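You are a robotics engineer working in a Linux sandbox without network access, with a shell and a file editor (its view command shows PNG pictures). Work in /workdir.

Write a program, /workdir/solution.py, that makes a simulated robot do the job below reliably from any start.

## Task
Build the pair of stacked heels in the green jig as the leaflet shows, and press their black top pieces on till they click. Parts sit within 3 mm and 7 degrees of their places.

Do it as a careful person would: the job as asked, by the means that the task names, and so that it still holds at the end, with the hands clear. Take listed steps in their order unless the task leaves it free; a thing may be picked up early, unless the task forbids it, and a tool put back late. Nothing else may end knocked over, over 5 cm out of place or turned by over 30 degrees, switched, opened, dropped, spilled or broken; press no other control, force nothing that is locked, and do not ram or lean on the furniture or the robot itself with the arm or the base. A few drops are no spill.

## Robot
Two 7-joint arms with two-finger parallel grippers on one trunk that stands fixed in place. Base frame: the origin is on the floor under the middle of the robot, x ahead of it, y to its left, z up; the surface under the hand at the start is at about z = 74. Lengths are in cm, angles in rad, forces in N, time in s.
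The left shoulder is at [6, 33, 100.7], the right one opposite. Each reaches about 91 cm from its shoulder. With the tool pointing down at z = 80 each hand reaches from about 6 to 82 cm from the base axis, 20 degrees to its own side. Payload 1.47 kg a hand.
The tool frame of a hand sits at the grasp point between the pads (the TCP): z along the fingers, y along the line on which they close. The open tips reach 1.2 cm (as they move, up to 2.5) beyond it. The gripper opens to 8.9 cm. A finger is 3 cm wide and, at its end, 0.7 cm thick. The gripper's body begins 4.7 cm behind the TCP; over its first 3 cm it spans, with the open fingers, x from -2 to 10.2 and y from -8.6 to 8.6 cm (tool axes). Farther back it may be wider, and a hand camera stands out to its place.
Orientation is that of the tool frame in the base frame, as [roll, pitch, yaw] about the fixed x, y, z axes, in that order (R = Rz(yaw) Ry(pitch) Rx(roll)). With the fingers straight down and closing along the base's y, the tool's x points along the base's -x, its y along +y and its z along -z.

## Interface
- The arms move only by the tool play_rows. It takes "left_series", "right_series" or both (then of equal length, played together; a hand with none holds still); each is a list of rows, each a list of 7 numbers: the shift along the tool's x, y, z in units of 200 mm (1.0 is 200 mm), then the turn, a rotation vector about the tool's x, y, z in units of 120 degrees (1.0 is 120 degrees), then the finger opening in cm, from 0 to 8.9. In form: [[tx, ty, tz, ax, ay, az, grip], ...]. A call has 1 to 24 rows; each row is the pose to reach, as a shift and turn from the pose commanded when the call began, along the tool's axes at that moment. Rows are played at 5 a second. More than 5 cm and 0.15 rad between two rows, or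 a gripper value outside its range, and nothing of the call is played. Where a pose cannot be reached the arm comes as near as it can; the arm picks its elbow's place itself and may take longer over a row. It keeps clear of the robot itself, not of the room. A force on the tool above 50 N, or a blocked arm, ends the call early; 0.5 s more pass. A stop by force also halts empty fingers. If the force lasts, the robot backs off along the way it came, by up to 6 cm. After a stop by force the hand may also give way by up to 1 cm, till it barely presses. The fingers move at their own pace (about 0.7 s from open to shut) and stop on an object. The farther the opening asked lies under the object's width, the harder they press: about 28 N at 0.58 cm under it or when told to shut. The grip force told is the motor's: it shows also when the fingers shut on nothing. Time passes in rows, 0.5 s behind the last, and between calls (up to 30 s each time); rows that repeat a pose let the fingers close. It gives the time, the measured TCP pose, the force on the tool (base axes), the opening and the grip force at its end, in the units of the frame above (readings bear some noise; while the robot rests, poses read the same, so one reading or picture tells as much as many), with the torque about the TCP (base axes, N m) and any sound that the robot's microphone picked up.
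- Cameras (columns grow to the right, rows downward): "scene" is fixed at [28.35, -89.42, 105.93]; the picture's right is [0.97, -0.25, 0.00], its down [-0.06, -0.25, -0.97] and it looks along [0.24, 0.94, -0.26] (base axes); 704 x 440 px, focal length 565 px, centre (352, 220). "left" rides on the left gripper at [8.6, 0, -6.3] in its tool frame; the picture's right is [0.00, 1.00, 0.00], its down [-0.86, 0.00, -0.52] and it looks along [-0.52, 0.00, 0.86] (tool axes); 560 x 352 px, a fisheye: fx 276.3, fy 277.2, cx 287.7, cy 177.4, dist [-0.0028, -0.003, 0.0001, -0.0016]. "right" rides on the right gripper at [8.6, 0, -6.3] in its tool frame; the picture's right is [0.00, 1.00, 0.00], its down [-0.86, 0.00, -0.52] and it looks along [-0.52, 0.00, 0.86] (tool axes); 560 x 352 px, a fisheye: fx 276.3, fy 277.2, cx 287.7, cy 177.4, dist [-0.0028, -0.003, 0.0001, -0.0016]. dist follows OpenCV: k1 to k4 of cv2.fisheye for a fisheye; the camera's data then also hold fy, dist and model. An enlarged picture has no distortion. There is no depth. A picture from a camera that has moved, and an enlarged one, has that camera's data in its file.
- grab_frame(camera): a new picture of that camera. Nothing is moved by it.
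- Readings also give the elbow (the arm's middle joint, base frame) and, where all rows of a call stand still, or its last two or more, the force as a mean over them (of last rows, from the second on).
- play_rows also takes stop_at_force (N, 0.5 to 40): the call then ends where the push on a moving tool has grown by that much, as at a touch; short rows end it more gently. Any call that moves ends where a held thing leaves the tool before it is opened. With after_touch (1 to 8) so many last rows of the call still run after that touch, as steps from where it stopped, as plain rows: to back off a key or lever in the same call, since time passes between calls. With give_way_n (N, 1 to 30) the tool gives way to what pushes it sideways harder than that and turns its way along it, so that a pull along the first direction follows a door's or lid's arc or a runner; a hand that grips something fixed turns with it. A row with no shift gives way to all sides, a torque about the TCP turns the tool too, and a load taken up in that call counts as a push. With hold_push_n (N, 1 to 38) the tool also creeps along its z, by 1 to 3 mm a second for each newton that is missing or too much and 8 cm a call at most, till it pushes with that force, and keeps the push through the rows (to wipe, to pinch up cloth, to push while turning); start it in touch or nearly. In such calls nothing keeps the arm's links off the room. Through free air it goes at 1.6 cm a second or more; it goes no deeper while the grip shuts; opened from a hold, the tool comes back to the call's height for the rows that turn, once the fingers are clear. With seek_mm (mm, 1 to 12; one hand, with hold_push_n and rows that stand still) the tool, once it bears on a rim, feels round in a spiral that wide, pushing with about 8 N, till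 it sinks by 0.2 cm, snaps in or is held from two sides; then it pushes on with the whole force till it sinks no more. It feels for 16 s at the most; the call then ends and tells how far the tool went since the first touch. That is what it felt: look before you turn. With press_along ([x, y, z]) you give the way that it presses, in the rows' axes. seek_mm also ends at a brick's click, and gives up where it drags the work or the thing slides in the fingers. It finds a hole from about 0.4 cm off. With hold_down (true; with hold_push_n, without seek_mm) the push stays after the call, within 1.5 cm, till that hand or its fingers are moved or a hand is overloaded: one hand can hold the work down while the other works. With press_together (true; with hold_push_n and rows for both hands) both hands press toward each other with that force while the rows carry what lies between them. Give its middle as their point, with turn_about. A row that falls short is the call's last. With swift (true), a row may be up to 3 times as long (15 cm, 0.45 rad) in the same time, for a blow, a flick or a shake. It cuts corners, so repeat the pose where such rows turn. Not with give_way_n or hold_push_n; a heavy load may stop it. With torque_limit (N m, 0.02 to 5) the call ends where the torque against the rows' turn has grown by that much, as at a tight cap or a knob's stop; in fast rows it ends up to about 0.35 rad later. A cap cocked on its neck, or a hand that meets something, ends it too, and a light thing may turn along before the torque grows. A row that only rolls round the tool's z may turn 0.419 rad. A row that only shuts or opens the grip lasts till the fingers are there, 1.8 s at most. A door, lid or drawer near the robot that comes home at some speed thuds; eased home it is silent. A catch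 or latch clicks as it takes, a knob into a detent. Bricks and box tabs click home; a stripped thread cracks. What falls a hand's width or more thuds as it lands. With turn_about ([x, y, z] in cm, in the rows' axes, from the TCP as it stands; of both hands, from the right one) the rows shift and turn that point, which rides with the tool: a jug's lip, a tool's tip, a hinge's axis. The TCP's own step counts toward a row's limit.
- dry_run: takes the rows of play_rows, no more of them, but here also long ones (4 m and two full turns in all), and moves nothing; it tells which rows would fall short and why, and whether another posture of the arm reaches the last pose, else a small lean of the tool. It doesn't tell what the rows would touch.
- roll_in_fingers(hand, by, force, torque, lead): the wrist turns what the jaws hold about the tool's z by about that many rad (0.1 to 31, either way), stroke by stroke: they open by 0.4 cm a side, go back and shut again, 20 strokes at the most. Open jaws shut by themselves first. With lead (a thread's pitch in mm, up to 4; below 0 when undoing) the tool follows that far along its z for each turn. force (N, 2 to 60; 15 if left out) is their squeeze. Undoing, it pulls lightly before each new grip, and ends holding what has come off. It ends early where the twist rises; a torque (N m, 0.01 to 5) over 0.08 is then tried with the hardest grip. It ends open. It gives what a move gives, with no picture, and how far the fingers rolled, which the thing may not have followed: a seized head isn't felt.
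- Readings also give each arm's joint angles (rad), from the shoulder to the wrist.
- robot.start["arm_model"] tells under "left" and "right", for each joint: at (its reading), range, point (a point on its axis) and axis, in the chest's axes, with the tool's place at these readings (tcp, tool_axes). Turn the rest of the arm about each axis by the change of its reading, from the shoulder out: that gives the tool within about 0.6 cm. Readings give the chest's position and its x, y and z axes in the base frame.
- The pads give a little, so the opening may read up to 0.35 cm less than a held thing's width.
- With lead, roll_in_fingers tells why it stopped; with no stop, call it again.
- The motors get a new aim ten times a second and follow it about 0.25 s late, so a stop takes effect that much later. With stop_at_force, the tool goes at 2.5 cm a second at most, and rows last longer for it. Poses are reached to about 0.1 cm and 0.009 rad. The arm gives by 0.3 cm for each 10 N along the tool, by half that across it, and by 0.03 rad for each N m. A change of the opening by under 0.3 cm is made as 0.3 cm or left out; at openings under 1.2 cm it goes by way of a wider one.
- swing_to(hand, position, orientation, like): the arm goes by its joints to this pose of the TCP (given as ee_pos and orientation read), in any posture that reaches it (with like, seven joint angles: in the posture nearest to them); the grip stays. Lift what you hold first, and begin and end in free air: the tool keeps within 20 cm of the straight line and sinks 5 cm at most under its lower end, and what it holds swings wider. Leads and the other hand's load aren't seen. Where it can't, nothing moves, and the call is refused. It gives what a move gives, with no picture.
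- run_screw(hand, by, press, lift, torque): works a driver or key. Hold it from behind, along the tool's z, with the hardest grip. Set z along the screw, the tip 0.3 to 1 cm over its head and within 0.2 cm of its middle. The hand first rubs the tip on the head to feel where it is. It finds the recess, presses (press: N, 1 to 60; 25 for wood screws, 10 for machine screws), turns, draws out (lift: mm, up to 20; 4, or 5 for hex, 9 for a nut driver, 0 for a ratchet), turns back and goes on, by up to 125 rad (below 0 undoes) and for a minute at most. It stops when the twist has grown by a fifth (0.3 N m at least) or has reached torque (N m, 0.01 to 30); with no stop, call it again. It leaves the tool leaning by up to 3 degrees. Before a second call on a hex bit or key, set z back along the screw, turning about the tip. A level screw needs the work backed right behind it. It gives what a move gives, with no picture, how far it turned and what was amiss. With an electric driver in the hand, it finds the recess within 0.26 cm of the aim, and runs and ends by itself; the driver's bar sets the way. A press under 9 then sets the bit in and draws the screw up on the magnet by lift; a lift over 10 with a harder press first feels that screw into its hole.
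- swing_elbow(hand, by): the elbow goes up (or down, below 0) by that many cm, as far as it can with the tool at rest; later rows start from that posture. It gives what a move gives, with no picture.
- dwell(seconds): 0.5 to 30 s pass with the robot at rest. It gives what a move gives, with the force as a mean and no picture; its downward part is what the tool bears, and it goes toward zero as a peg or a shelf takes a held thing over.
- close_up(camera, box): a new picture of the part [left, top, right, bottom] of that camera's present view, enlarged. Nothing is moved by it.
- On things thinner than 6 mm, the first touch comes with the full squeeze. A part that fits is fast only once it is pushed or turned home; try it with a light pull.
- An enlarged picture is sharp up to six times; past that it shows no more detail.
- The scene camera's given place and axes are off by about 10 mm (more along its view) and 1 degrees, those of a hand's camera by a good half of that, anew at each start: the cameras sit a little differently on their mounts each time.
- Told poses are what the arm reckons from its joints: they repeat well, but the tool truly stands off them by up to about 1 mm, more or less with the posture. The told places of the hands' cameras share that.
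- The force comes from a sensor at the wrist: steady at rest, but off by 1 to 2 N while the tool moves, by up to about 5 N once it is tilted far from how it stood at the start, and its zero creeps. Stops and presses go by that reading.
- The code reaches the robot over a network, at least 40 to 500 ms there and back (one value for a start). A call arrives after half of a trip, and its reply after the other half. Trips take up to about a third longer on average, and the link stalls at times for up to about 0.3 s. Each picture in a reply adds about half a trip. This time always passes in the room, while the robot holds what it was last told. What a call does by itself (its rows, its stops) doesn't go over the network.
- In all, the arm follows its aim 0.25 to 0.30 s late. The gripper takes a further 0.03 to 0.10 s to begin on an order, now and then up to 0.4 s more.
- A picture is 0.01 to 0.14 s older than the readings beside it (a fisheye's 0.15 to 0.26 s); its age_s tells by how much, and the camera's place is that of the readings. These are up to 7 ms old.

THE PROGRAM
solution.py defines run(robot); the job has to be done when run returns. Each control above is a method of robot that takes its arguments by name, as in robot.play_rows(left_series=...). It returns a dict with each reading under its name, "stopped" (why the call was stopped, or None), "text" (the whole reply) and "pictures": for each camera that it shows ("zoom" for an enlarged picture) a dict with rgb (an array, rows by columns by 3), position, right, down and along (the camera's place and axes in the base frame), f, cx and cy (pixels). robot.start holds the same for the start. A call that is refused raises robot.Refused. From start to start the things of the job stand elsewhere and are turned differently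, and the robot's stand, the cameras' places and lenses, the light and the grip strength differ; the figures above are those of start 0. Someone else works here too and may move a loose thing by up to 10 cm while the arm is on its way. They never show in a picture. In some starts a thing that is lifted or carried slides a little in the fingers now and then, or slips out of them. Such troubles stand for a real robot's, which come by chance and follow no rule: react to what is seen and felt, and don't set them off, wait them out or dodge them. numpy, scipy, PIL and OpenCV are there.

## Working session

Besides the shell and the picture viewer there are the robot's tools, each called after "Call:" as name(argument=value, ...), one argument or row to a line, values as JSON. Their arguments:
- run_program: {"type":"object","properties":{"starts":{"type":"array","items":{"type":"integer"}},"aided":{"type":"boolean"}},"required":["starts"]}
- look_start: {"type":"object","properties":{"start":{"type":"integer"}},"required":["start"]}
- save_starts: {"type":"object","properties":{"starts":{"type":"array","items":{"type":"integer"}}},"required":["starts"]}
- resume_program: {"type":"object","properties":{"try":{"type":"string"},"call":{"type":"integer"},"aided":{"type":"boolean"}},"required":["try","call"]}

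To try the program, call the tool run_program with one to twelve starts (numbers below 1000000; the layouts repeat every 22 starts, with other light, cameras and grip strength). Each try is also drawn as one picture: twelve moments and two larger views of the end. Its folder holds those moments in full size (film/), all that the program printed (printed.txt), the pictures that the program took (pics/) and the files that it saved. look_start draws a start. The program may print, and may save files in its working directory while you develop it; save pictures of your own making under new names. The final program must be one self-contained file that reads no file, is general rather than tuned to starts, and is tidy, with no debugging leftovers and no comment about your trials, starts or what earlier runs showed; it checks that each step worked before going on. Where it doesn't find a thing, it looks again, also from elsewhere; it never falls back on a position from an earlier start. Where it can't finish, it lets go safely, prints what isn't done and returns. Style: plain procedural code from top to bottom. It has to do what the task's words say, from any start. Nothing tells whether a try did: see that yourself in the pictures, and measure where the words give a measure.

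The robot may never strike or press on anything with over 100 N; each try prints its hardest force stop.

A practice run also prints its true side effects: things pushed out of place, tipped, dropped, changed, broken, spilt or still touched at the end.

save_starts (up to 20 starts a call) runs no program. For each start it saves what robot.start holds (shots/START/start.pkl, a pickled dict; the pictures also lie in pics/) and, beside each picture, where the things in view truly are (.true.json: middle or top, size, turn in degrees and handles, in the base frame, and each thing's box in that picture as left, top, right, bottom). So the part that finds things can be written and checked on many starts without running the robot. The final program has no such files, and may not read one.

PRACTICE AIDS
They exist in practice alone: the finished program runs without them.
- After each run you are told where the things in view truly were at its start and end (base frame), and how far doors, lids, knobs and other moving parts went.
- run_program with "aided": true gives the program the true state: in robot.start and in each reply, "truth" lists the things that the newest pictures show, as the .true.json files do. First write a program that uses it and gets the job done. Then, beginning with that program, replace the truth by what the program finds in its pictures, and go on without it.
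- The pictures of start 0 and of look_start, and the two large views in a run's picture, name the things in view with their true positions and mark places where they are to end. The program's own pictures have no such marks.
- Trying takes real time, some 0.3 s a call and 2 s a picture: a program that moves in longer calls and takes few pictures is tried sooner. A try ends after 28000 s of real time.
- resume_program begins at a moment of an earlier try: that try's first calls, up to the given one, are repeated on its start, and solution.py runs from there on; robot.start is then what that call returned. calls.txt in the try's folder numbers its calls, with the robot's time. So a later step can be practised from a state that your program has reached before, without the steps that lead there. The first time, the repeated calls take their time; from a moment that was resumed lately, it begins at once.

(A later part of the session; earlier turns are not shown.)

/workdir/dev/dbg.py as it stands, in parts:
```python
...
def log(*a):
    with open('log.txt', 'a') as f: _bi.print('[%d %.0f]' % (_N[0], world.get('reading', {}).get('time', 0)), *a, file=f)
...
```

```bash
cd /workdir; ls runs | grep 009; cat > dev/lg.sh <<'E'
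#!/bin/bash
# lg.sh run_start [from-pattern] : the log without the plain moves
sed -n "/${2:-mount right}/,\$p" /workdir/runs/$1/log.txt | grep -v '\. play_ . [0-9]*  .*[0-9] $' | cut -c1-${3:-230}
E
chmod +x dev/lg.sh; for s in 0 1; do echo "#### $s"; dev/lg.sh 009_start$s | grep -v "stop_at_force.*[0-9] $"| head -50; done
```

```text
009_start0
009_start1
009_start10
009_start11
009_start2
009_start3
009_start4
009_start5
009_start6
009_start7
009_start8
009_start9
#### 0
[45 113] mount right (0.45 -0.41 -0.55 | -0.1 -0.0 0.2) jig (61.16 0.06 75.43 | 0.0 0.0 -90.0)
[45 113] ===== seat right 3.1 (48.96 -31.48 75.60 | 0.0 0.1 -109.5) (61.23 6.08 76.55 | 0.0 0.0 -90.0) (0.00 0.05 1.33 | 180.0 0.0 180.0) 
[54 157] load seat (-0.02 0.04 -0.04 | -0.0 0.3 -0.0) ['0.89'] [('heel seat', [61.4, 1.0, 82.3], -90.0, 0)]
[54 157] place [('pocket', '(61.18 6.02 75.44 | ', '0.78')]
[55 159] feel seat False [ 0.18 -2.68  6.56]
[57 161] load seat (0.06 0.04 0.00 | 0.2 -0.1 0.1) ['0.85'] [('heel seat', [61.2, 0.9, 82.4], -90.0, 0)]
[57 161] place [('pocket', '(61.22 5.99 75.45 | ', '0.76')]
[58 164] feel seat False [ 0.01 -2.74  6.66]
[60 165] load seat (-0.05 -0.04 -0.03 | -0.1 0.1 -0.1) ['0.90'] [('heel seat', [61.2, 1.0, 82.3], -90.0, 0)]
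[60 165] place [('pocket', '(61.16 6.05 75.42 | ', '0.76')]
[61 168] feel seat False [ 0.07 -2.83  6.62]
[63 170] load seat (-0.00 -0.02 0.03 | -0.1 -0.1 -0.0) ['0.91'] [('heel seat', [61.2, 0.9, 82.3], -90.0, 0)]
[63 170] place [('pocket', '(61.20 6.03 75.46 | ', '0.77')]
[64 172] feel seat False [-0.05 -2.52  6.58]
[66 174] load seat (0.02 0.02 -0.01 | -0.1 0.0 -0.0) ['0.89'] [('heel seat', [61.3, 1.0, 82.3], -90.0, 0)]
[66 174] place [('pocket', '(61.19 6.01 75.44 | ', '0.77')]
[67 176] feel seat False [ 0.11 -2.58  6.66]
[69 178] load seat (-0.00 0.02 -0.02 | 0.2 -0.1 0.1) ['0.86'] [('heel seat', [61.2, 1.0, 82.3], -90.0, 0)]
[69 178] place [('pocket', '(61.20 6.03 75.44 | ', '0.77')]
[70 180] feel seat False [-0.09 -2.76  6.58]
[72 182] load seat (-0.02 -0.04 0.01 | -0.1 0.1 0.1) ['0.89'] [('heel seat', [61.2, 1.0, 82.4], -90.0, 0)]
[72 182] place [('pocket', '(61.17 6.03 75.43 | ', '0.78')]
[73 184] feel seat False [ 0.07 -2.77  6.64]
[75 186] load seat (0.02 0.03 0.02 | -0.1 0.0 -0.2) ['0.88'] [('heel seat', [61.3, 1.0, 82.3], -90.0, 0)]
[75 186] place [('pocket', '(61.20 6.02 75.43 | ', '0.77')]
[76 189] feel seat False [-0.07 -2.54  6.58]
[78 190] load seat (-0.00 0.01 -0.02 | 0.2 -0.2 0.1) ['0.85'] [('heel seat', [61.3, 1.0, 82.3], -90.0, 0)]
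[78 190] place [('pocket', '(61.20 6.04 75.45 | ', '0.77')]
[79 193] feel seat False [-0.05 -2.6   6.65]
[79 193] TROUBLE a seat does not go into its place []
[79 193] GAVE UP a seat does not go into its place
[81 195]   . play_ r 24  [51.9, -14.52, 89.41] F [0.0, 0.8, 0.2] gap 4.91 0.0 ['stopped in row 10 (right hand): the held thing left the tool; the commanded pose is now the measured one']
[81 197] Traceback (most recent call last):
  File "solution.py", line 1264, in run
    _run(_Spy(robot))
    ~~~~^^^^^^^^^^^^^
  File "solution.py", line 1206, in run
    park(hand)
    ~~~~^^^^^^
  File "solution.py", line 643, in park
    travel(hand, tool_pose((36, 46 * SIDE[hand], world['bench'] + 24), 0.5 * SIDE[hand]))
    ~~~~~~^^^^^^^^^^^^^^^^^^^^^^^^^^^^^^^^^^^^^^^^^^^^^^^^^^^^^^^^^^^^^^^^^^^^^^^^^^^^^^^
  File "solution.py", line 627, in travel
    raise Trouble('the %s hand did not get where it was sent (%s)' % (hand, reply['stopped']))
<run_path>.Trouble: the right hand did not get where it was sent (stopped in row 10 (right hand): the held thing left the tool; the commanded pose is now the measured one)

[81 197] real time 277.3458549976349
#### 1
[45 112] mount right (0.56 -0.09 -1.81 | 0.2 -0.5 0.6) jig (61.19 -14.99 75.55 | 0.0 0.0 -90.1)
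[45 112] ===== seat right 3.2 (53.18 -40.55 75.55 | 0.4 -0.0 -71.2) (61.17 -20.95 76.60 | 0.0 0.0 -90.0) (0.00 0.05 1.33 | 180.0 0.0 0.0) 
[54 154] load seat (-0.04 0.07 0.05 | 0.0 0.2 0.1) ['0.86'] [('heel seat', [61.2, -16.0, 82.2], -90.0, 0)]
[54 154] place [('pocket', '(61.20 -20.96 75.55 ', '0.78')]
[57 164] feel seat True [ 0.08 -0.08  0.01]
[60 168] placed seat True False (61.20 -20.96 76.55 | 0.0 0.0 -90.0) (61.18 -21.04 76.51 | 0.0 0.2 -90.1) [('heel seat', [61.2, -21.1, 75.7], -90.0, 0)]
[60 168] ===== seat right 3.3 (74.33 -17.26 75.51 | -0.1 0.4 113.2) (61.16 -8.95 76.60 | 0.0 0.0 -90.0) (0.00 0.05 1.33 | 180.0 0.0 180.0) 
[68 187] load seat (-0.12 -0.05 0.10 | 0.1 -0.3 -0.1) ['0.91'] [('heel seat', [61.2, -13.9, 82.3], -90.0, 0)]
[68 187] place [('pocket', '(61.21 -9.01 75.54 |', '0.76')]
[71 196] feel seat True [-0.03  0.02 -0.01]
[74 200] placed seat True False (61.21 -9.01 76.55 | 0.0 0.0 -90.2) (61.16 -9.04 76.46 | -0.0 -0.4 -90.3) [('heel seat', [61.2, -9.0, 75.7], -90.0, 0)]
[74 200] ===== dowel right 1.1 (65.84 -32.74 79.28 | 0.1 -0.0 0.6) (60.77 -22.05 80.10 | 0.0 0.0 68.0) (-0.70 0.00 0.68 | 180.0 0.0 0.0) 
[81 219] load dowel (-0.04 0.11 -0.03 | -0.1 0.3 0.0) ['0.62', '0.57'] [('heel dowel', [58.9, -26.6, 83.7], 0.0, 0)]
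[81 219] place [('seat', '(61.17 -21.07 76.55 ', '0.93')]
[84 229] feel dowel True [ 0.02  0.   -0.06]
[87 233] placed dowel True False (60.77 -22.17 80.05 | 0.0 0.0 67.9) (60.77 -22.17 79.89 | -0.0 -0.9 67.9) [('heel seat', [61.3, -21.0, 75.7], -89.0, 0), ('heel dowel', [60.8, -22.1, 77.7], 0.0, 0)]
[87 233] ===== dowel right 1.1 (67.77 -37.32 79.20 | 0.0 0.0 0.7) (60.77 -19.85 80.10 | 0.0 0.0 68.0) (0.70 0.00 0.68 | 180.0 0.0 0.0) 
[94 251] load dowel (0.45 0.06 0.38 | -1.2 -7.6 0.0) ['0.53', '0.67'] [('heel dowel', [58.9, -24.4, 83.8], 0.0, 0)]
[94 251] place [('seat', '(61.24 -21.02 76.55 ', '0.82')]
[96 257]   . play_ r 11 {'stop_at_force': 3.5} [61.06, -19.69, 81.65] F [-0.1, -0.7, 0.4] gap 0.8 28.3 ['stopped in row 6 (right hand): touch; the com']
[97 258]   . play_ r 8 {'stop_at_force': 6} [61.07, -19.68, 81.64] F [-0.1, -0.8, 0.6] gap 0.8 27.5 ['stopped in row 5 (right hand): touch; the com']
[97 260] feel dowel False [0.08 0.01 1.32]
[99 263] load dowel (-0.79 0.08 -0.49 | 2.6 6.8 0.2) ['0.48', '0.60'] [('heel dowel', [58.5, -25.2, 83.5], 0.0, 8)]
[99 263] place [('seat', '(61.23 -21.00 76.54 ', '0.80')]
[102 272]   . play_ r 6 {'stop_at_force': 5} [61.27, -19.07, 81.75] F [-0.1, -0.4, 0.6] gap 0.8 27.9 ['stopped in row 3 (right hand): touch; the com']
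[103 273]   . play_ r 6 {'stop_at_force': 7} [61.32, -19.04, 81.72] F [-0.5, -0.5, 0.5] gap 0.8 28.1 ['stopped in row 4 (right hand): touch; the com']
[104 275]   . play_ r 6 {'stop_at_force': 9} [61.36, -19.0, 81.72] F [-0.7, -0.7, 0.7] gap 0.8 27.6 ['stopped in row 5 (right hand): touch; the com']
[104 276] feel dowel True [0.06 0.04 0.78]
[107 280] placed dowel False False (60.83 -19.90 80.05 | 0.0 0.0 67.9) None [('heel seat', [61.3, -21.0, 75.7], -89.0, 0), ('heel dowel', [61.1, -19.7, 78.8], 0.0, 0)]
[107 280] TROUBLE a dowel does not sit in its place []
[107 280] GAVE UP a dowel does not sit in its place
[109 287] real time 376.59647512435913
```

```bash
cd /workdir; for s in 6 11; do echo "#### $s"; dev/lg.sh 009_start$s | grep -v "stop_at_force" | head -40; done; ls runs/009_start2 2>/dev/null
```

```text
#### 6
[45 114] mount right (-0.31 -0.14 0.05 | -0.5 0.0 -0.0) jig (66.23 -4.99 75.46 | 0.0 0.0 -90.0)
[45 114] ===== tan right 2.8 (78.40 1.55 75.05 | 0.1 0.0 -147.3) (43.00 0.00 75.05 | 0.0 0.0 -138.3) (0.01 -0.10 1.85 | 180.0 -30.0 180.0) relocate
[57 171] ===== seat left 3.2 (46.18 -9.87 75.54 | -0.0 -0.0 48.7) (66.36 0.84 76.83 | 0.0 0.0 -89.9) (0.00 0.05 1.33 | 180.0 0.0 0.0) 
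[66 199] load seat (-0.16 0.07 0.18 | -0.2 0.3 -0.3) ['0.86'] [('heel seat', [66.3, 6.0, 82.2], -90.0, 1)]
[66 199] place [('pocket', '(66.42 0.90 75.85 | ', '0.79')]
[69 209] feel seat True [ 0.01  0.01 -0.03]
[72 213] placed seat True False (66.42 0.90 76.83 | 0.0 0.0 -89.9) (66.43 0.83 76.76 | -0.0 -0.4 -89.8) [('heel seat', [66.3, 0.9, 75.7], -90.0, 0)]
[72 213] ===== seat right 3.2 (74.81 -39.42 75.55 | -0.1 -0.1 54.0) (66.39 -11.16 76.83 | 0.0 0.0 -89.9) (0.00 0.05 1.33 | 180.0 0.0 0.0) 
[81 239] load seat (-0.13 0.03 0.01 | 0.1 -0.5 0.3) ['0.86'] [('heel seat', [66.4, -6.0, 82.2], -90.0, 0)]
[81 239] place [('pocket', '(66.23 -11.00 75.49 ', '0.80')]
[84 249] feel seat True [ 0.01 -0.01  0.03]
[87 253] placed seat True False (66.23 -11.00 76.46 | 0.0 0.0 -90.1) (66.25 -10.93 76.38 | -0.2 0.5 -90.3) [('heel seat', [66.3, -11.0, 75.7], -90.0, 0)]
[87 253] ===== dowel right 1.2 (75.33 -24.38 79.22 | -0.2 0.1 3.8) (65.99 -12.26 80.33 | 0.0 0.0 68.1) (-0.70 0.00 0.68 | 180.0 0.0 0.0) 
[94 272] load dowel (0.11 -0.05 -0.04 | -0.2 0.8 0.0) ['0.79'] [('heel dowel', [64.1, -16.9, 83.7], -44.0, 1)]
[94 272] place [('seat', '(66.27 -10.97 76.48 ', '0.93')]
[97 282] feel dowel True [0.02 0.06 0.03]
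[100 286] placed dowel True False (65.87 -12.07 79.96 | 0.0 0.0 68.0) (65.85 -12.08 79.87 | 0.2 -0.9 68.0) [('heel seat', [66.3, -11.0, 75.7], -90.0, 0), ('heel dowel', [65.8, -12.1, 77.7], -44.0, 0)]
[100 286] ===== dowel left 1.3 (75.08 27.15 79.29 | -0.4 -0.1 -11.5) (65.97 -0.26 80.33 | 0.0 0.0 68.1) (-0.70 0.00 0.68 | 180.0 0.0 0.0) 
[108 311] load dowel (-0.16 -0.05 0.04 | -0.1 -0.5 -0.0) ['0.77'] [('heel dowel', [64.0, -4.8, 83.7], 0.0, 1)]
[108 311] place [('seat', '(66.38 0.78 76.79 | ', '0.93')]
[111 322] feel dowel True [-0.01  0.04 -0.05]
[114 325] placed dowel False False (65.98 -0.32 80.33 | 0.0 0.0 68.1) (65.97 -0.31 80.02 | -0.1 -0.8 68.1) [('heel seat', [66.3, 1.1, 75.7], -90.0, 0), ('heel dowel', [65.9, 0.0, 77.7], 0.0, 0)]
[114 325] TROUBLE a dowel does not sit in its place []
[114 325] GAVE UP a dowel does not sit in its place
[116 333] real time 402.1026756763458
#### 11
[45 114] mount right (-0.71 -0.59 -1.22 | -0.6 -0.7 -0.1) jig (61.22 -15.09 75.50 | 0.0 0.0 -90.1)
[45 114] ===== seat right 3.1 (33.18 -24.72 75.51 | -0.1 0.2 55.0) (61.18 -21.06 76.59 | 0.0 0.0 -90.0) (0.00 0.05 1.33 | 180.0 0.0 0.0) 
[53 158] TROUBLE the fingers did not close on the seat []
[53 158] ===== seat right 3.1 (33.24 -24.60 75.50 | 0.0 0.0 54.9) (61.18 -21.06 76.59 | 0.0 0.0 -90.0) (0.00 0.05 1.33 | 180.0 0.0 0.0) 
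[56 161] TROUBLE a seat is not where it was []
[56 161] ===== seat right 3.1 (31.09 -16.72 75.46 | -0.1 0.0 60.1) (61.18 -21.06 76.59 | 0.0 0.0 -90.0) (0.00 0.05 1.33 | 180.0 0.0 0.0) 
[64 182] load seat (0.11 -0.00 -0.01 | -0.1 -0.1 -0.1) ['0.87'] [('heel seat', [61.2, -16.0, 82.2], -90.0, 0)]
[64 182] place [('pocket', '(61.20 -21.06 75.51 ', '0.80')]
[67 192] feel seat True [-0.02 -0.08 -0.01]
[70 196] placed seat True False (61.20 -21.06 76.50 | 0.0 0.0 -90.1) (61.20 -21.12 76.47 | -0.1 -0.0 -90.2) [('heel seat', [61.2, -21.1, 75.7], -90.0, 0)]
[70 196] ===== seat left 3.2 (71.96 21.08 75.53 | -0.0 -0.2 -101.5) (61.19 -9.06 76.59 | 0.0 0.0 -90.0) (0.00 0.05 1.33 | 180.0 0.0 0.0) 
[78 219] load seat (0.59 -0.00 0.03 | 0.0 1.4 -0.2) ['0.38', '0.88'] [('heel seat', [61.1, -4.5, 82.1], -90.0, 2)]
[78 219] place [('pocket', '(61.20 -9.04 75.62 |', '0.79')]
[81 229] feel seat True [-0.04 -0.01  0.03]
[84 233] placed seat True False (61.20 -9.04 76.59 | 0.0 0.0 -90.1) (61.10 -9.03 76.57 | -0.0 0.3 -90.5) [('heel seat', [61.2, -9.0, 75.7], -90.0, 0)]
[84 233] ===== dowel left 1.1 (60.60 9.78 79.24 | -0.2 -0.2 -15.8) (60.79 -7.96 80.09 | 0.0 0.0 -68.0) (-0.70 0.00 0.68 | 180.0 0.0 0.0) 
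[91 252] load dowel (-0.12 -0.04 0.01 | 0.1 -0.5 0.0) ['0.85'] [('heel dowel', [58.9, -3.3, 83.8], -136.0, 0)]
[91 252] place [('seat', '(61.15 -9.03 76.60 |', '0.93')]
[94 262] feel dowel True [ 0.03  0.01 -0.1 ]
[97 266] placed dowel True False (60.75 -7.93 80.09 | 0.0 0.0 -68.0) (60.79 -7.92 79.92 | 0.1 -1.1 -68.0) [('heel seat', [61.3, -9.1, 75.7], -91.0, 0), ('heel dowel', [60.8, -8.0, 77.7], -136.0, 0)]
[97 266] ===== dowel right 1.1 (71.80 -40.91 79.23 | 0.0 -0.0 -10.3) (60.79 -10.16 80.09 | 0.0 0.0 68.0) (-0.70 0.00 0.68 | 180.0 0.0 0.0) 
[105 292] load dowel (-0.01 -0.01 -0.03 | -0.1 0.8 0.0) ['0.84'] [('heel dowel', [58.9, -14.8, 83.7], -44.0, 0)]
[105 292] place [('seat', '(61.24 -9.19 76.48 |', '0.93')]
[108 301] feel dowel True [ 0.03  0.01 -0.01]
[111 305] placed dowel True False (60.82 -10.28 80.00 | 0.0 0.0 67.9) (60.87 -10.30 79.93 | -0.1 -1.1 67.9) [('heel seat', [61.3, -9.1, 75.7], -90.0, 0), ('heel dowel', [60.8, -10.2, 77.7], -44.0, 0)]
[111 305] ===== dowel right 1.1 (61.13 4.80 79.20 | 0.0 0.0 28.1) (60.78 -19.96 80.09 | 0.0 0.0 68.0) (0.70 0.00 0.68 | 180.0 0.0 0.0) 
[112 310] TROUBLE the right hand did not get where it was sent (None) []
[112 310] ===== dowel right 1.1 (61.13 4.80 79.20 | 0.0 0.0 28.1) (60.78 -19.96 80.09 | 0.0 0.0 68.0) (0.70 0.00 0.68 | 180.0 0.0 0.0) 
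[113 313] TROUBLE the right hand did not get where it was sent (None) []
[113 313] ===== dowel right 1.1 (61.13 4.80 79.20 | 0.0 0.0 28.1) (60.78 -19.96 80.09 | 0.0 0.0 68.0) (0.70 0.00 0.68 | 180.0 0.0 0.0) 
[114 316] TROUBLE the right hand did not get where it was sent (None) []
[114 316] ===== dowel right 1.1 (61.13 4.80 79.20 | 0.0 0.0 28.1) (60.78 -19.96 80.09 | 0.0 0.0 68.0) (0.70 0.00 0.68 | 180.0 0.0 0.0) 
[115 319] TROUBLE the right hand did not get where it was sent (None) []
[115 319] ===== dowel right 1.1 (61.13 4.80 79.20 | 0.0 0.0 28.1) (60.78 -19.96 80.09 | 0.0 0.0 68.0) (0.70 0.00 0.68 | 180.0 0.0 0.0) 
[116 323] TROUBLE the right hand did not get where it was sent (None) []
[116 323] ===== dowel right 1.1 (61.13 4.80 79.20 | 0.0 0.0 28.1) (60.78 -19.96 80.09 | 0.0 0.0 68.0) (0.70 0.00 0.68 | 180.0 0.0 0.0) 
[117 326] TROUBLE the right hand did not get where it was sent (None) []
[117 326] ===== dowel right 1.1 (61.13 4.80 79.20 | 0.0 0.0 28.1) (60.78 -19.96 80.09 | 0.0 0.0 68.0) (0.70 0.00 0.68 | 180.0 0.0 0.0) 
[118 329] TROUBLE the right hand did not get where it was sent (None) []
[118 329] ===== dowel right 1.1 (61.13 4.80 79.20 | 0.0 0.0 28.1) (60.78 -19.96 80.09 | 0.0 0.0 68.0) (0.70 0.00 0.68 | 180.0 0.0 0.0) 
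log.txt
pics
printed.txt
solution.py
```

```bash
cd /workdir; ls; ls dev runs; wc -l dev/*.py
```

```text
dev
pics
runs
shots
solution.py
start0
dev:
build.sh
col.py
dbg.py
e1.py
e2.py
e3.py
e4.py
e5.py
e6.py
geo1.py
geo2.py
layouts.pkl
lg.sh
lib0.py
lib1.py
mk_layouts.py
p1_base.py
p2_see.py
p3_move.py
p4_survey.py
p5_plan.py
p6_handle.py
p9_main.py
show.py
t_find.py
t_plan.py
view1.py

runs:
002_start0
003_start0
004_start0
004_start1
004_start10
004_start11
004_start2
004_start3
004_start4
004_start5
004_start6
004_start7
004_start8
004_start9
005_start22
006_start1
006_start10
006_start11
007_start10
007_start3
008_start3
009_start0
009_start1
009_start10
009_start11
009_start2
009_start3
009_start4
009_start5
009_start6
009_start7
009_start8
009_start9
   33 dev/col.py
   63 dev/dbg.py
   20 dev/e1.py
   10 dev/e2.py
   23 dev/e3.py
   12 dev/e4.py
  137 dev/e5.py
   22 dev/e6.py
   20 dev/geo1.py
   74 dev/geo2.py
   26 dev/lib0.py
   68 dev/lib1.py
   23 dev/mk_layouts.py
  171 dev/p1_base.py
  323 dev/p2_see.py
  165 dev/p3_move.py
  108 dev/p4_survey.py
  112 dev/p5_plan.py
  245 dev/p6_handle.py
   82 dev/p9_main.py
   30 dev/show.py
   28 dev/t_find.py
   19 dev/t_plan.py
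   26 dev/view1.py
 1840 total
```

```bash
cd /workdir/dev; cat p1_base.py p2_see.py
```

```text
"""Build a pair of stacked heels in the green jig, in the leaflet's order.

The hand cameras find the parts and are calibrated on the jig. Each part is taken, measured in
the fingers together with the place it goes to, lowered under a force guard and checked.
Lengths are in cm and angles in rad; poses are 4 x 4 matrices in the robot's base frame.
"""
from itertools import product

import cv2
import numpy as np
from scipy.ndimage import gaussian_filter1d, map_coordinates
from scipy.optimize import least_squares, linear_sum_assignment
from scipy.spatial.transform import Rotation

# ---------------------------------------------------------------- the kit and the robot
# A layer's frame lies on its top face, at the centre of its round back, with y toward that back.
# A dowel's frame lies on its top end, the holder's and the jig's at the middle of the top face.
RADIUS = {'seat': 2.9, 'brown': 2.75, 'tan': 2.6, 'red': 2.45, 'top': 2.3}
HEIGHT = {'seat': 1.5, 'brown': 1.0, 'tan': 1.0, 'red': 1.0, 'top': 1.0,
          'dowel': 4.6, 'holder': 2.0, 'jig': 1.5}
LAYERS = list(RADIUS)
STEPS = ['seat', 'dowel', 'brown', 'tan', 'red', 'top']      # the leaflet's order
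BREAST = 2.8                       # from the centre of the round back to the flat face
HOLES = ((-1.1, -0.4), (1.1, -0.4))
DOWEL_RADIUS, DOWEL_TIP, DOWEL_TAPER = 0.4, 0.275, 0.13
DOWEL_SUNK = 1.1                   # depth of the seat's holes
HOLDER_HALF, HOLDER_HOLES, HOLDER_SUNK = (5.0, 2.25), (-2.5, 2.5), 1.4
JIG_HALF, POCKETS, POCKET_DEPTH, POCKET_PLAY = (12.5, 5.4), (-6.0, 6.0), 0.5, 0.1
LEAFLET_LEAN, LEAFLET_HALF = np.radians(30), 23.0

# Colours as log ratios to the bench beside them: brightness, red over green, green over blue.
COLOUR = {'seat': (0.70, -0.14, -0.18), 'brown': (-0.57, 0.18, 0.0), 'tan': (0.12, 0.17, 0.29),
          'red': (-0.48, 0.63, -0.14), 'top': (-0.98, -0.14, -0.20), 'holder': (0.29, 0.07, 0.14),
          'jig': (-0.2, -0.85, -0.05), 'bench': (0.0, 0.0, 0.0), 'shade': (-0.4, -0.02, -0.03)}

HANDS = ('left', 'right')
SIDE = {'left': 1, 'right': -1}
CAMERA_AT, CAMERA_TILT = np.array([8.6, 0, -6.3]), np.radians(31.1)
WRIST_BACK, WRIST_ASIDE, ARM_REACH = 24.7, 7.6, 64.4
MAX_TWIST = np.radians(165)
OPEN = 8.9
CARRY = 7.5                        # height above the bench that clears the holders and the heels
UP = np.array([0.0, 0.0, 1.0])

world = {}                         # the robot, its last reading and all that was found so far


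class Trouble(Exception):
    """A step did not work out."""


# ---------------------------------------------------------------- geometry
def pose(shift=(0, 0, 0), turn=(0, 0, 0)):
    T = np.eye(4)
    T[:3, :3], T[:3, 3] = Rotation.from_rotvec(np.array(turn, float)).as_matrix(), shift
    return T


def flat(x, y, z, yaw):
    return pose((x, y, z), (0, 0, yaw))


def inverse(T):
    return np.linalg.inv(T)


def apply(T, points):
    return np.asarray(points, float) @ T[:3, :3].T + T[:3, 3]


def raised(T, by):
    return pose((0, 0, by)) @ T


def turn_of(T):
    return Rotation.from_matrix(T[:3, :3]).as_rotvec()


def yaw_of(T):
    return np.arctan2(T[1, 0], T[0, 0])


def tilt_of(T):
    return np.arccos(np.clip(T[2, 2], -1, 1))


def wrap(angle):
    return (angle + np.pi) % (2 * np.pi) - np.pi


def heading(angle):
    return np.array([np.cos(angle), np.sin(angle), 0.0])


def apart(A, B):
    return np.linalg.norm(A[:2, 3] - B[:2, 3])


def tool_pose(point, azimuth, lean=0.0, at=(0, 0, 0)):
    """The tool with its camera toward azimuth, its fingers leaning that way, and `at` on point."""
    return (pose(point, (0, 0, azimuth)) @ pose(turn=(np.pi, 0, 0)) @ pose(turn=(0, lean, 0))
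            @ pose(-np.array(at, float)))


def azimuth_of(T):
    return np.arctan2(T[0, 1], -T[1, 1])


def d_outline(radius, play=0.0):
    """Points and outward normals round a layer, or round a pocket with that play."""
    half = 0.925 * radius
    t = np.linspace(0.12, 0.9, 7)
    a = np.linspace(0.06, np.pi - 0.06, 22)
    side = np.c_[half + (radius - half) * t, BREAST * (t - 1)]
    out = np.tile(np.array([BREAST, half - radius]) / np.hypot(BREAST, half - radius), (7, 1))
    arc = np.c_[np.cos(a), np.sin(a)]
    front = np.c_[np.linspace(-0.9, 0.9, 14) * half, np.full(14, -BREAST)]
    normals = np.vstack([out, arc, out * [-1, 1], np.tile([0, -1], (14, 1))])
    return np.vstack([side, radius * arc, side * [-1, 1], front]) + play * normals, normals


def box_outline(half, corner, spacing):
    points, normals = [], []
    for axis, sign in product((0, 1), (-1, 1)):
        span = half[1 - axis] - corner
        for along in np.linspace(-span, span, int(2 * span / spacing) + 1):
            points.append(np.roll([sign * half[axis], along], axis))
            normals.append(np.roll([sign, 0], axis))
    return np.array(points, float), np.array(normals, float)


def ring(centre, radius, count=12):
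    a = (np.arange(count) + 0.5) * 2 * np.pi / count
    normals = np.c_[np.cos(a), np.sin(a)]
    return centre + radius * normals, normals


def footprint(kind):
    if kind in RADIUS:
        return d_outline(RADIUS[kind])
    if kind == 'dowel':
        return ring((0, 0), DOWEL_RADIUS)
    return box_outline(JIG_HALF if kind == 'jig' else HOLDER_HALF, 0.6, 0.7 if kind == 'jig' else 0.4)


FOOTPRINT = {kind: footprint(kind) for kind in HEIGHT}


def beside(kind, T, points):
    """About how far points lie outside a thing's outline; below zero they are within it."""
    rim, normals = FOOTPRINT[kind]
    return (apply(inverse(T), points)[:, :2] @ normals.T - (rim * normals).sum(1)).max(1)


def outside(kind, T, points):
    """About how far points lie outside a thing and the room under it."""
    return np.maximum(beside(kind, T, points), apply(inverse(T), points)[:, 2])


def corners(kind, T, margin=0.0):
    """The corners of the box round a thing."""
    rim = FOOTPRINT[kind][0]
    low, high = np.r_[rim.min(0), -HEIGHT[kind]] - margin, np.r_[rim.max(0), 0] + margin
    return apply(T, list(product(*zip(low, high))))


def tip_length(gap):
    """How far the fingertips reach past the tool's point at an opening."""
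    return np.interp(gap, (0, 1.5, 3, 4.5, 5.5, 6.5, 7.5, 8.9), (2.45, 2.51, 2.48, 2.33, 2.18, 1.94, 1.7, 1.2))


# ---------------------------------------------------------------- pictures
def make_view(picture, hand):
    told = np.eye(4)
    told[:3] = np.column_stack([picture[key] for key in ('right', 'down', 'along', 'position')])
    view = dict(picture, hand=hand, told=told, image=picture['rgb'].astype(np.float32), blocks=[])
    if hand:
        view['tool'] = tool_now(hand)
        view['blocks'] = finger_blocks(view['tool'], gap_now(hand))
    return view


def eye_of(view):
    return view['told'] @ world['mount'][view['hand']]


def finger_blocks(tool, gap):
    """Boxes that hide what lies behind them: frame, low corner, high corner."""
    tip, blocks = tip_length(gap), []
    for half, thick, top, bottom in ((1.6, 0.9, 4.2, -0.1), (1.6, 1.5, 4.2, 0.7), (1.6, 4.5, 12, 3.4)):
        for side in (-1, 1):
            near, far = side * (gap / 2 - 0.05), side * (gap / 2 + thick)
            blocks.append((tool, (-half, min(near, far), tip - top), (half, max(near, far), tip - bottom)))
    return blocks


def block_of(kind, T, margin=0.15):
    box = corners(kind, np.eye(4), margin)
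    return T, box[0], box[-1]


def project(view, points, eye=None):
    c = apply(inverse(eye_of(view) if eye is None else eye), points)
    if view.get('model') == 'fisheye':
        r = np.hypot(c[..., 0], c[..., 1]) + 1e-9
        angle = np.minimum(np.arctan2(r, c[..., 2]), 1.5)
        scale = angle * np.polyval([*view['dist'][::-1], 1], angle ** 2) / r
    else:
        scale = 1 / np.maximum(c[..., 2], 1e-3)
    return c[..., :2] * scale[..., None] * (view['f'], view.get('fy', view['f'])) + (view['cx'], view['cy'])


def in_sight(view, points, blocks=()):
    """Which points lie inside the picture and behind no block."""
    uv, eye = project(view, points), eye_of(view)[:3, 3]
    seen = (uv > 4).all(-1) & (uv < np.array(view['rgb'].shape[1::-1]) - 4).all(-1)
    if view.get('model') == 'fisheye':
        seen &= np.hypot(uv[..., 0] - view['cx'], uv[..., 1] - view['cy']) < 0.95 * view['f']
    for T, low, high in [*view['blocks'], *blocks]:
        start = apply(inverse(T), eye)
        ray = apply(inverse(T), points) - start + 1e-9
        a, b = (low - start) / ray, (high - start) / ray
        seen &= np.maximum(np.minimum(a, b).max(-1), 0) > np.minimum(np.maximum(a, b).min(-1), 1)
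    return seen


def wide_view(hand):
    reply = note(world['robot'].grab_frame(camera=hand))
    view = world['lens'][hand] = make_view(reply['pictures'][hand], hand)
    return view


def close_view(hand, points, margin=14):
    """An enlarged picture that holds the points."""
    lens = world['lens'][hand]
    eye = tool_now(hand) @ inverse(lens['tool']) @ eye_of(lens)
    uv, size = project(lens, points, eye), lens['rgb'].shape[1::-1]
    box = np.r_[np.clip(uv.min(0) - margin, 0, np.subtract(size, 30)), np.clip(uv.max(0) + margin, 30, size)]
    reply = note(world['robot'].close_up(camera=hand, box=[int(v) for v in box]))
    return make_view(reply['pictures']['zoom'], hand)


# ---------------------------------------------------------------- fitting shapes to edges
def rim_edges(points, normals, depth):
    """The top edge of a wall and, where the wall has depth, its foot. Rows: point, tangent, facing."""
    zero = np.zeros((len(points), 1))
    tangents = np.hstack([-normals[:, 1:], normals[:, :1], zero])
    top = np.hstack([points, zero, tangents, 0 * tangents])
    foot = np.hstack([points, zero - depth, tangents, normals, zero])
    return np.vstack([top, foot]) if depth else top


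def dowel_edges(eye, whole):
    """The outline of a dowel as seen from eye, in its own frame; or that of its top end alone."""
    length, distance, toward = HEIGHT['dowel'], np.hypot(eye[0], eye[1]) + 1e-9, np.arctan2(eye[1], eye[0])
    rows = []
    for side in (-1, 1):
        at = DOWEL_RADIUS * heading(toward + side * np.arccos(min(DOWEL_RADIUS / distance, 1)))
        for depth in np.arange(0.25, length - 0.2 if whole else 1.6, 0.27):
            rows.append([[at[0], at[1], -depth, 0, 0, 1, 0, 0, 0]])
    for end, out in ((0, 1), (-length, -1))[:1 + whole]:
        beyond = out * (eye[2] - end)
        steep = abs(beyond) * (DOWEL_RADIUS - DOWEL_TIP) > distance * DOWEL_TAPER
        radius, z = (DOWEL_RADIUS, end - out * DOWEL_TAPER) if steep else (DOWEL_TIP, end)
        if beyond > 0:
            rows.append(rim_edges(*ring((0, 0), DOWEL_TIP, 16), 0) + np.eye(9)[2] * end)
        if steep or beyond <= 0:
            for a in toward + np.pi * (beyond > 0) + np.linspace(-1, 1, 9):
                rows.append([[*(radius * heading(a) + z * UP), *heading(a + np.pi / 2), 0, 0, 0]])
    return np.vstack(rows)


def shape_edges(kind, eye):
    if kind in ('dowel', 'tip'):
        return dowel_edges(eye, kind == 'dowel')
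    if kind == 'holder':
        return rim_edges(*FOOTPRINT[kind], HEIGHT[kind])
    if kind in ('jig', 'pocket'):
        points, normals = d_outline(RADIUS['seat'], POCKET_PLAY)
        if kind == 'pocket':
            return rim_edges(points, -normals, POCKET_DEPTH)
        pockets = [rim_edges(points + (x, 0), -normals, POCKET_DEPTH) for x in POCKETS]
        return np.vstack([rim_edges(*FOOTPRINT[kind], 0), *pockets])
    lift = kind not in ('seat', 'top')
    rows = [rim_edges(*d_outline(RADIUS[kind], -0.015 * lift), HEIGHT[kind] - 0.03 * lift)]
    if kind != 'top':
        rows += [rim_edges(*ring(hole, 0.435 if lift else 0.41), 0) for hole in HOLES]
    return np.vstack(rows)


def edge_scores(view, kind, guesses, blur):
    """How well the shape's edges lie on edges of the picture, for each guess at its pose."""
    guesses, eye = np.array(guesses), eye_of(view)[:3, 3]
    rows = shape_edges(kind, apply(inverse(guesses[len(guesses) // 2]), eye))
    points, tangents, walls = (np.einsum('gij,nj->gni', guesses[:, :3, :3], rows[:, k:k + 3]) for k in (0, 3, 6))
    points = points + guesses[:, None, :3, 3]
    uv = project(view, points)
    along = project(view, points + 0.02 * tangents) - uv
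    along /= np.linalg.norm(along, axis=-1, keepdims=True) + 1e-9
    sigma = blur * view['f'] / np.linalg.norm(points.mean((0, 1)) - eye)
    soft = cv2.GaussianBlur(view['image'], (0, 0), max(1.0, sigma / 3))
    dx, dy = (cv2.Sobel(soft, cv2.CV_32F, *order) / 8 for order in ((1, 0), (0, 1)))
    xx, xy, yy = (dx * dx).sum(2), (dx * dy).sum(2), (dy * dy).sum(2)
    level = xx + yy + (4.0 / max(1.0, sigma / 3)) ** 2
    cos2, sin2 = (map_coordinates(cv2.GaussianBlur(field / level, (0, 0), sigma), uv.T[::-1] - 0.5, order=1).T
                  for field in (xx - yy, 2 * xy))
    match = cos2 * (along[..., 1] ** 2 - along[..., 0] ** 2) - sin2 * 2 * along[..., 0] * along[..., 1]
    shown = ((walls * (eye - points)).sum(-1) >= 0) & in_sight(view, points)
    return (match * shown).sum(1) / (shown.sum(1) + 20)


def edges_near(view, kind, T, span, blocks):
    """For each visible edge point of the shape, the picture's three best edges across it."""
    eye = apply(inverse(T), eye_of(view)[:3, 3])
    rows = shape_edges(kind, eye)
    rows = rows[((eye - rows[:, :3]) * rows[:, 6:]).sum(1) >= 0]
    shown = in_sight(view, apply(T, rows[:, :3]), blocks)
    rows = rows[shown]
    uv = project(view, apply(T, rows[:, :3]))
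    along = project(view, apply(T, rows[:, :3] + 0.02 * rows[:, 3:6])) - uv
    along /= np.linalg.norm(along, axis=1, keepdims=True) + 1e-9
    across = along[:, ::-1] * (1, -1)
    scale = view['f'] / np.linalg.norm(eye)
    steps = np.arange(-span * scale - 4, span * scale + 4.1, 0.5)
    grid = (uv[:, None, None] + steps[:, None, None] * across[:, None, None]
            + np.array([-1.5, 0, 1.5])[:, None] * along[:, None, None] - 0.5)
    profile = np.stack([map_coordinates(view['image'][..., k], [grid[..., 1], grid[..., 0]], order=1,
                                        mode='nearest').mean(2) for k in range(3)], -1)
    slope = 2 * np.linalg.norm(gaussian_filter1d(profile, 1.6, axis=1, order=1), axis=2)
    before, here, after = slope[:, 3:-5], slope[:, 4:-4], slope[:, 5:-3]
    peaks = np.where((here > before) & (here >= after), here, 0)
    best = np.argsort(-peaks, axis=1)[:, :3]
    offsets = steps[4:-4] + 0.25 * (before - after) / np.minimum(before - 2 * here + after, -1e-6)
    strength = np.take_along_axis(peaks, best, 1)
    return dict(points=rows[:, :3], across=across, scale=scale, share=shown.mean(),
                found=(uv * across).sum(1)[:, None] + np.take_along_axis(offsets, best, 1),
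                trust=strength ** 2 / (strength ** 2 + 9 + (0.25 * strength[:, :1]) ** 2))


def edge_misses(view, edges, T, width, eye=None):
    """Distances in cm from the shape's points to their likeliest edges, and weights for them."""
    at = (project(view, apply(T, edges['points']), eye) * edges['across']).sum(1)
    misses = (edges['found'] - at[:, None]) / edges['scale']
    weights = edges['trust'] * np.exp(-0.5 * (misses / width) ** 2)
    best = weights.argmax(1)[:, None]
    return np.take_along_axis(misses, best, 1)[:, 0], np.take_along_axis(weights, best, 1)[:, 0]


def fit(view, kind, guess, spread, span=0.3, blocks=(), prior=None):
    """Refine a pose on the picture's edges. spread: how far it may lie from the prior, in its own axes.

    Gives the pose and the share of the visible outline that the picture bears out."""
    prior = guess if prior is None else prior
    off = inverse(prior) @ guess
    state, stiffness = np.r_[off[:3, 3], turn_of(off)], np.diag(1 / np.square(spread))
    for reach in (span, span / 2, span / 3):
        edges = edges_near(view, kind, prior @ pose(state[:3], state[3:]), reach, blocks)
        if len(edges['points']) < 12:
            return guess, 0.0
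        finest = max(0.035, 0.8 / edges['scale'])
        for width in np.geomspace(max(reach / 2, finest), max(reach / 4, finest), 4):
            trials = [prior @ pose(s[:3], s[3:]) for s in state + np.vstack([np.zeros(6), 1e-4 * np.eye(6)])]
            at = np.array([(project(view, apply(T, edges['points'])) * edges['across']).sum(1) for T in trials])
            slopes = (at[1:] - at[0]) / 1e-4 / edges['scale']
            misses, weights = edge_misses(view, edges, trials[0], width)
            pull = slopes * weights / finest ** 2
            state = state + np.linalg.solve(pull @ slopes.T + stiffness, pull @ misses - stiffness @ state)
    T = prior @ pose(state[:3], state[3:])
    return T, edge_misses(view, edges, T, finest)[1].mean() * min(1, edges['share'] / 0.35)


def search(view, kind, guesses, spread, step, blocks=(), keep=3):
    """The best fit from the likeliest few of many guesses that lie about step apart."""
    scores = edge_scores(view, kind, guesses, step / 2)
    fits = [fit(view, kind, guesses[k], spread, step, blocks) for k in np.argsort(-scores)[:keep]]
    return max(fits, key=lambda found: found[1])


# ---------------------------------------------------------------- finding things on the bench
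CELL = 0.2
LYING = (1, 1, 0.1, 0.01, 0.01, 0.3)        # spread of a thing that lies flat at a known height


def log_colour(rgb):
    r, g, b = np.moveaxis(np.log(rgb + 3), -1, 0)
    return np.stack([(r + g + b) / 3, r - g, g - b], -1)


def colour_map(view):
    """The bench seen from above: its points, their colours relative to the bare bench, what is in sight."""
    if 'map' not in view:
        eye = eye_of(view)[:3, 3]
        extent = min(45, 1.8 * (eye[2] - world['bench']))
        ticks = np.arange(-extent, extent, CELL)
        x, y = np.meshgrid(eye[0] + ticks, eye[1] + ticks, indexing='ij')
        points = np.stack([x, y, np.full_like(x, world['bench'] + 0.8)], -1)
        uv = (project(view, points) - 0.5).astype(np.float32)
        colour = log_colour(cv2.remap(cv2.GaussianBlur(view['image'], (0, 0), 1), uv, None, cv2.INTER_LINEAR))
        seen = in_sight(view, points) & (np.hypot(x - eye[0], y - eye[1]) < extent)
        wooden = seen & (colour[..., 1] > 0.05) & (colour[..., 2] > 0.15)
        bench = np.median(colour[wooden if wooden.sum() > 0.2 * seen.sum() else seen], axis=0)
        for slack in (1.5, 1.0):
            bare = seen & (np.abs(colour - bench) < slack * np.array([0.2, 0.06, 0.07])).all(-1)
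            sums = cv2.blur(cv2.blur(np.dstack([colour, np.ones_like(x)]) * bare[..., None], (71, 71)), (71, 71))
            bench = (sums[..., :3] + 0.01 * bench) / (sums[..., 3:] + 0.01)
        view['map'] = points, colour - bench, seen
    return view['map']


def colour_names(relative):
    """Index into COLOUR of the nearest known colour."""
    return np.argmin([(((relative - tone) / (0.14, 0.06, 0.06)) ** 2).sum(-1) for tone in COLOUR.values()], axis=0)


def patches(view, kind, least, most):
    """The patches of a kind's colour whose area in cm2 lies between least and most, as their points."""
    points, relative, seen = colour_map(view)
    if 'names' not in view:
        view['names'] = colour_names(relative)
    mask = (seen & (view['names'] == list(COLOUR).index(kind))).astype(np.uint8)
    mask = cv2.morphologyEx(mask, cv2.MORPH_OPEN, np.ones((3, 3), np.uint8))
    count, labels, stats, _ = cv2.connectedComponentsWithStats(mask)
    return [points[labels == k] for k in range(1, count) if least < stats[k, 4] * CELL ** 2 < most]


def long_axis(points):
    """Middle, direction, length and width of the box round some points."""
    centre, size, angle = cv2.minAreaRect(points[:, :2].astype(np.float32))
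    return np.array(centre), np.radians(angle + 90 * (size[1] > size[0])), max(size), min(size)


def scatter(centre, z, yaws, reach, step):
    ticks = np.arange(-reach, reach + 1e-6, step)
    bases = [flat(centre[0], centre[1], z, yaw) for yaw in yaws]
    return [base + np.outer((dx, dy, 0, 0), (0, 0, 0, 1)) for base in bases for dx in ticks for dy in ticks]


def find_jig(view):
    found = []
    for patch in patches(view, 'jig', 120, 320):
        centre, yaw, length, width = long_axis(patch)
        if 21 < length < 29 and 8.5 < width < 14:
            guesses = scatter(centre, world['bench'] + HEIGHT['jig'], (yaw, yaw + np.pi), 0.9, 0.3)
            found.append(search(view, 'jig', guesses, (1, 1, 1, 0.02, 0.02, 0.1), 0.6, keep=6))
    return max(found, key=lambda one: one[1], default=(None, 0.0))


def find_leaflet(views):
    """The middle of the leaflet's foot, with y pointing into its stand; None if it is not in sight."""
    rims = []
    for view in views:
        for patch in patches(view, 'seat', 60, 1e5):
            if apart(pose(patch.mean(0)), world['jig']) < 50 and patch[:, 0].min() > world['jig'][0, 3]:
                rims.append(patch)
    if not rims:
        return None
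    points, best = np.vstack(rims)[::5], None
    for angle in np.radians(np.arange(-50, 51, 1)):
        depth = points @ heading(angle)
        near = np.percentile(depth, 0.3)
        foot = points[depth < near + 1.0] @ heading(angle + np.pi / 2)
        cover = len(np.unique(np.round(foot)))
        if best is None or (cover, len(foot)) > best[0]:
            middle = np.percentile(foot, (1, 99)).mean()
            best = (cover, len(foot)), near * heading(angle) + middle * heading(angle + np.pi / 2), angle
    return flat(best[1][0], best[1][1], world['bench'], best[2] - np.pi / 2)


def before_leaflet(points):
    """About how far points lie outside the leaflet and its stand."""
    if world['leaflet'] is None:
        return np.full(len(points), 99.0)
    x, y, z = apply(inverse(world['leaflet']), points).T
    return np.maximum(np.abs(x) - LEAFLET_HALF, z * np.sin(LEAFLET_LEAN) - y * np.cos(LEAFLET_LEAN))


def find_things(view):
    """The layers and dowel holders that lie flat on the bench in a wide picture."""
    found, eye = [], eye_of(view)[:3, 3]
    for kind in (*LAYERS, 'holder'):
        for patch in patches(view, kind, *((22, 80) if kind == 'holder' else (9, 45))):
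            centre, yaw, _, _ = long_axis(patch)
            middle = np.array([[*centre, world['bench'] + 0.2]])
            if before_leaflet(middle)[0] < 0.5 or beside('jig', world['jig'], middle)[0] < 0:
                continue
            if kind == 'holder':
                centre = centre + (eye[:2] - centre) * 0.8 / (eye[2] - world['bench'])
            yaws = yaw + np.array([-0.1, 0, 0.1]) if kind == 'holder' else np.arange(30) * np.pi / 15
            T, support = search(view, kind, scatter(centre, world['bench'] + HEIGHT[kind], yaws, 0.8, 0.4), LYING, 0.5)
            if support > 0.4:
                found.append(dict(kind=kind, T=T, support=support))
    return found
```

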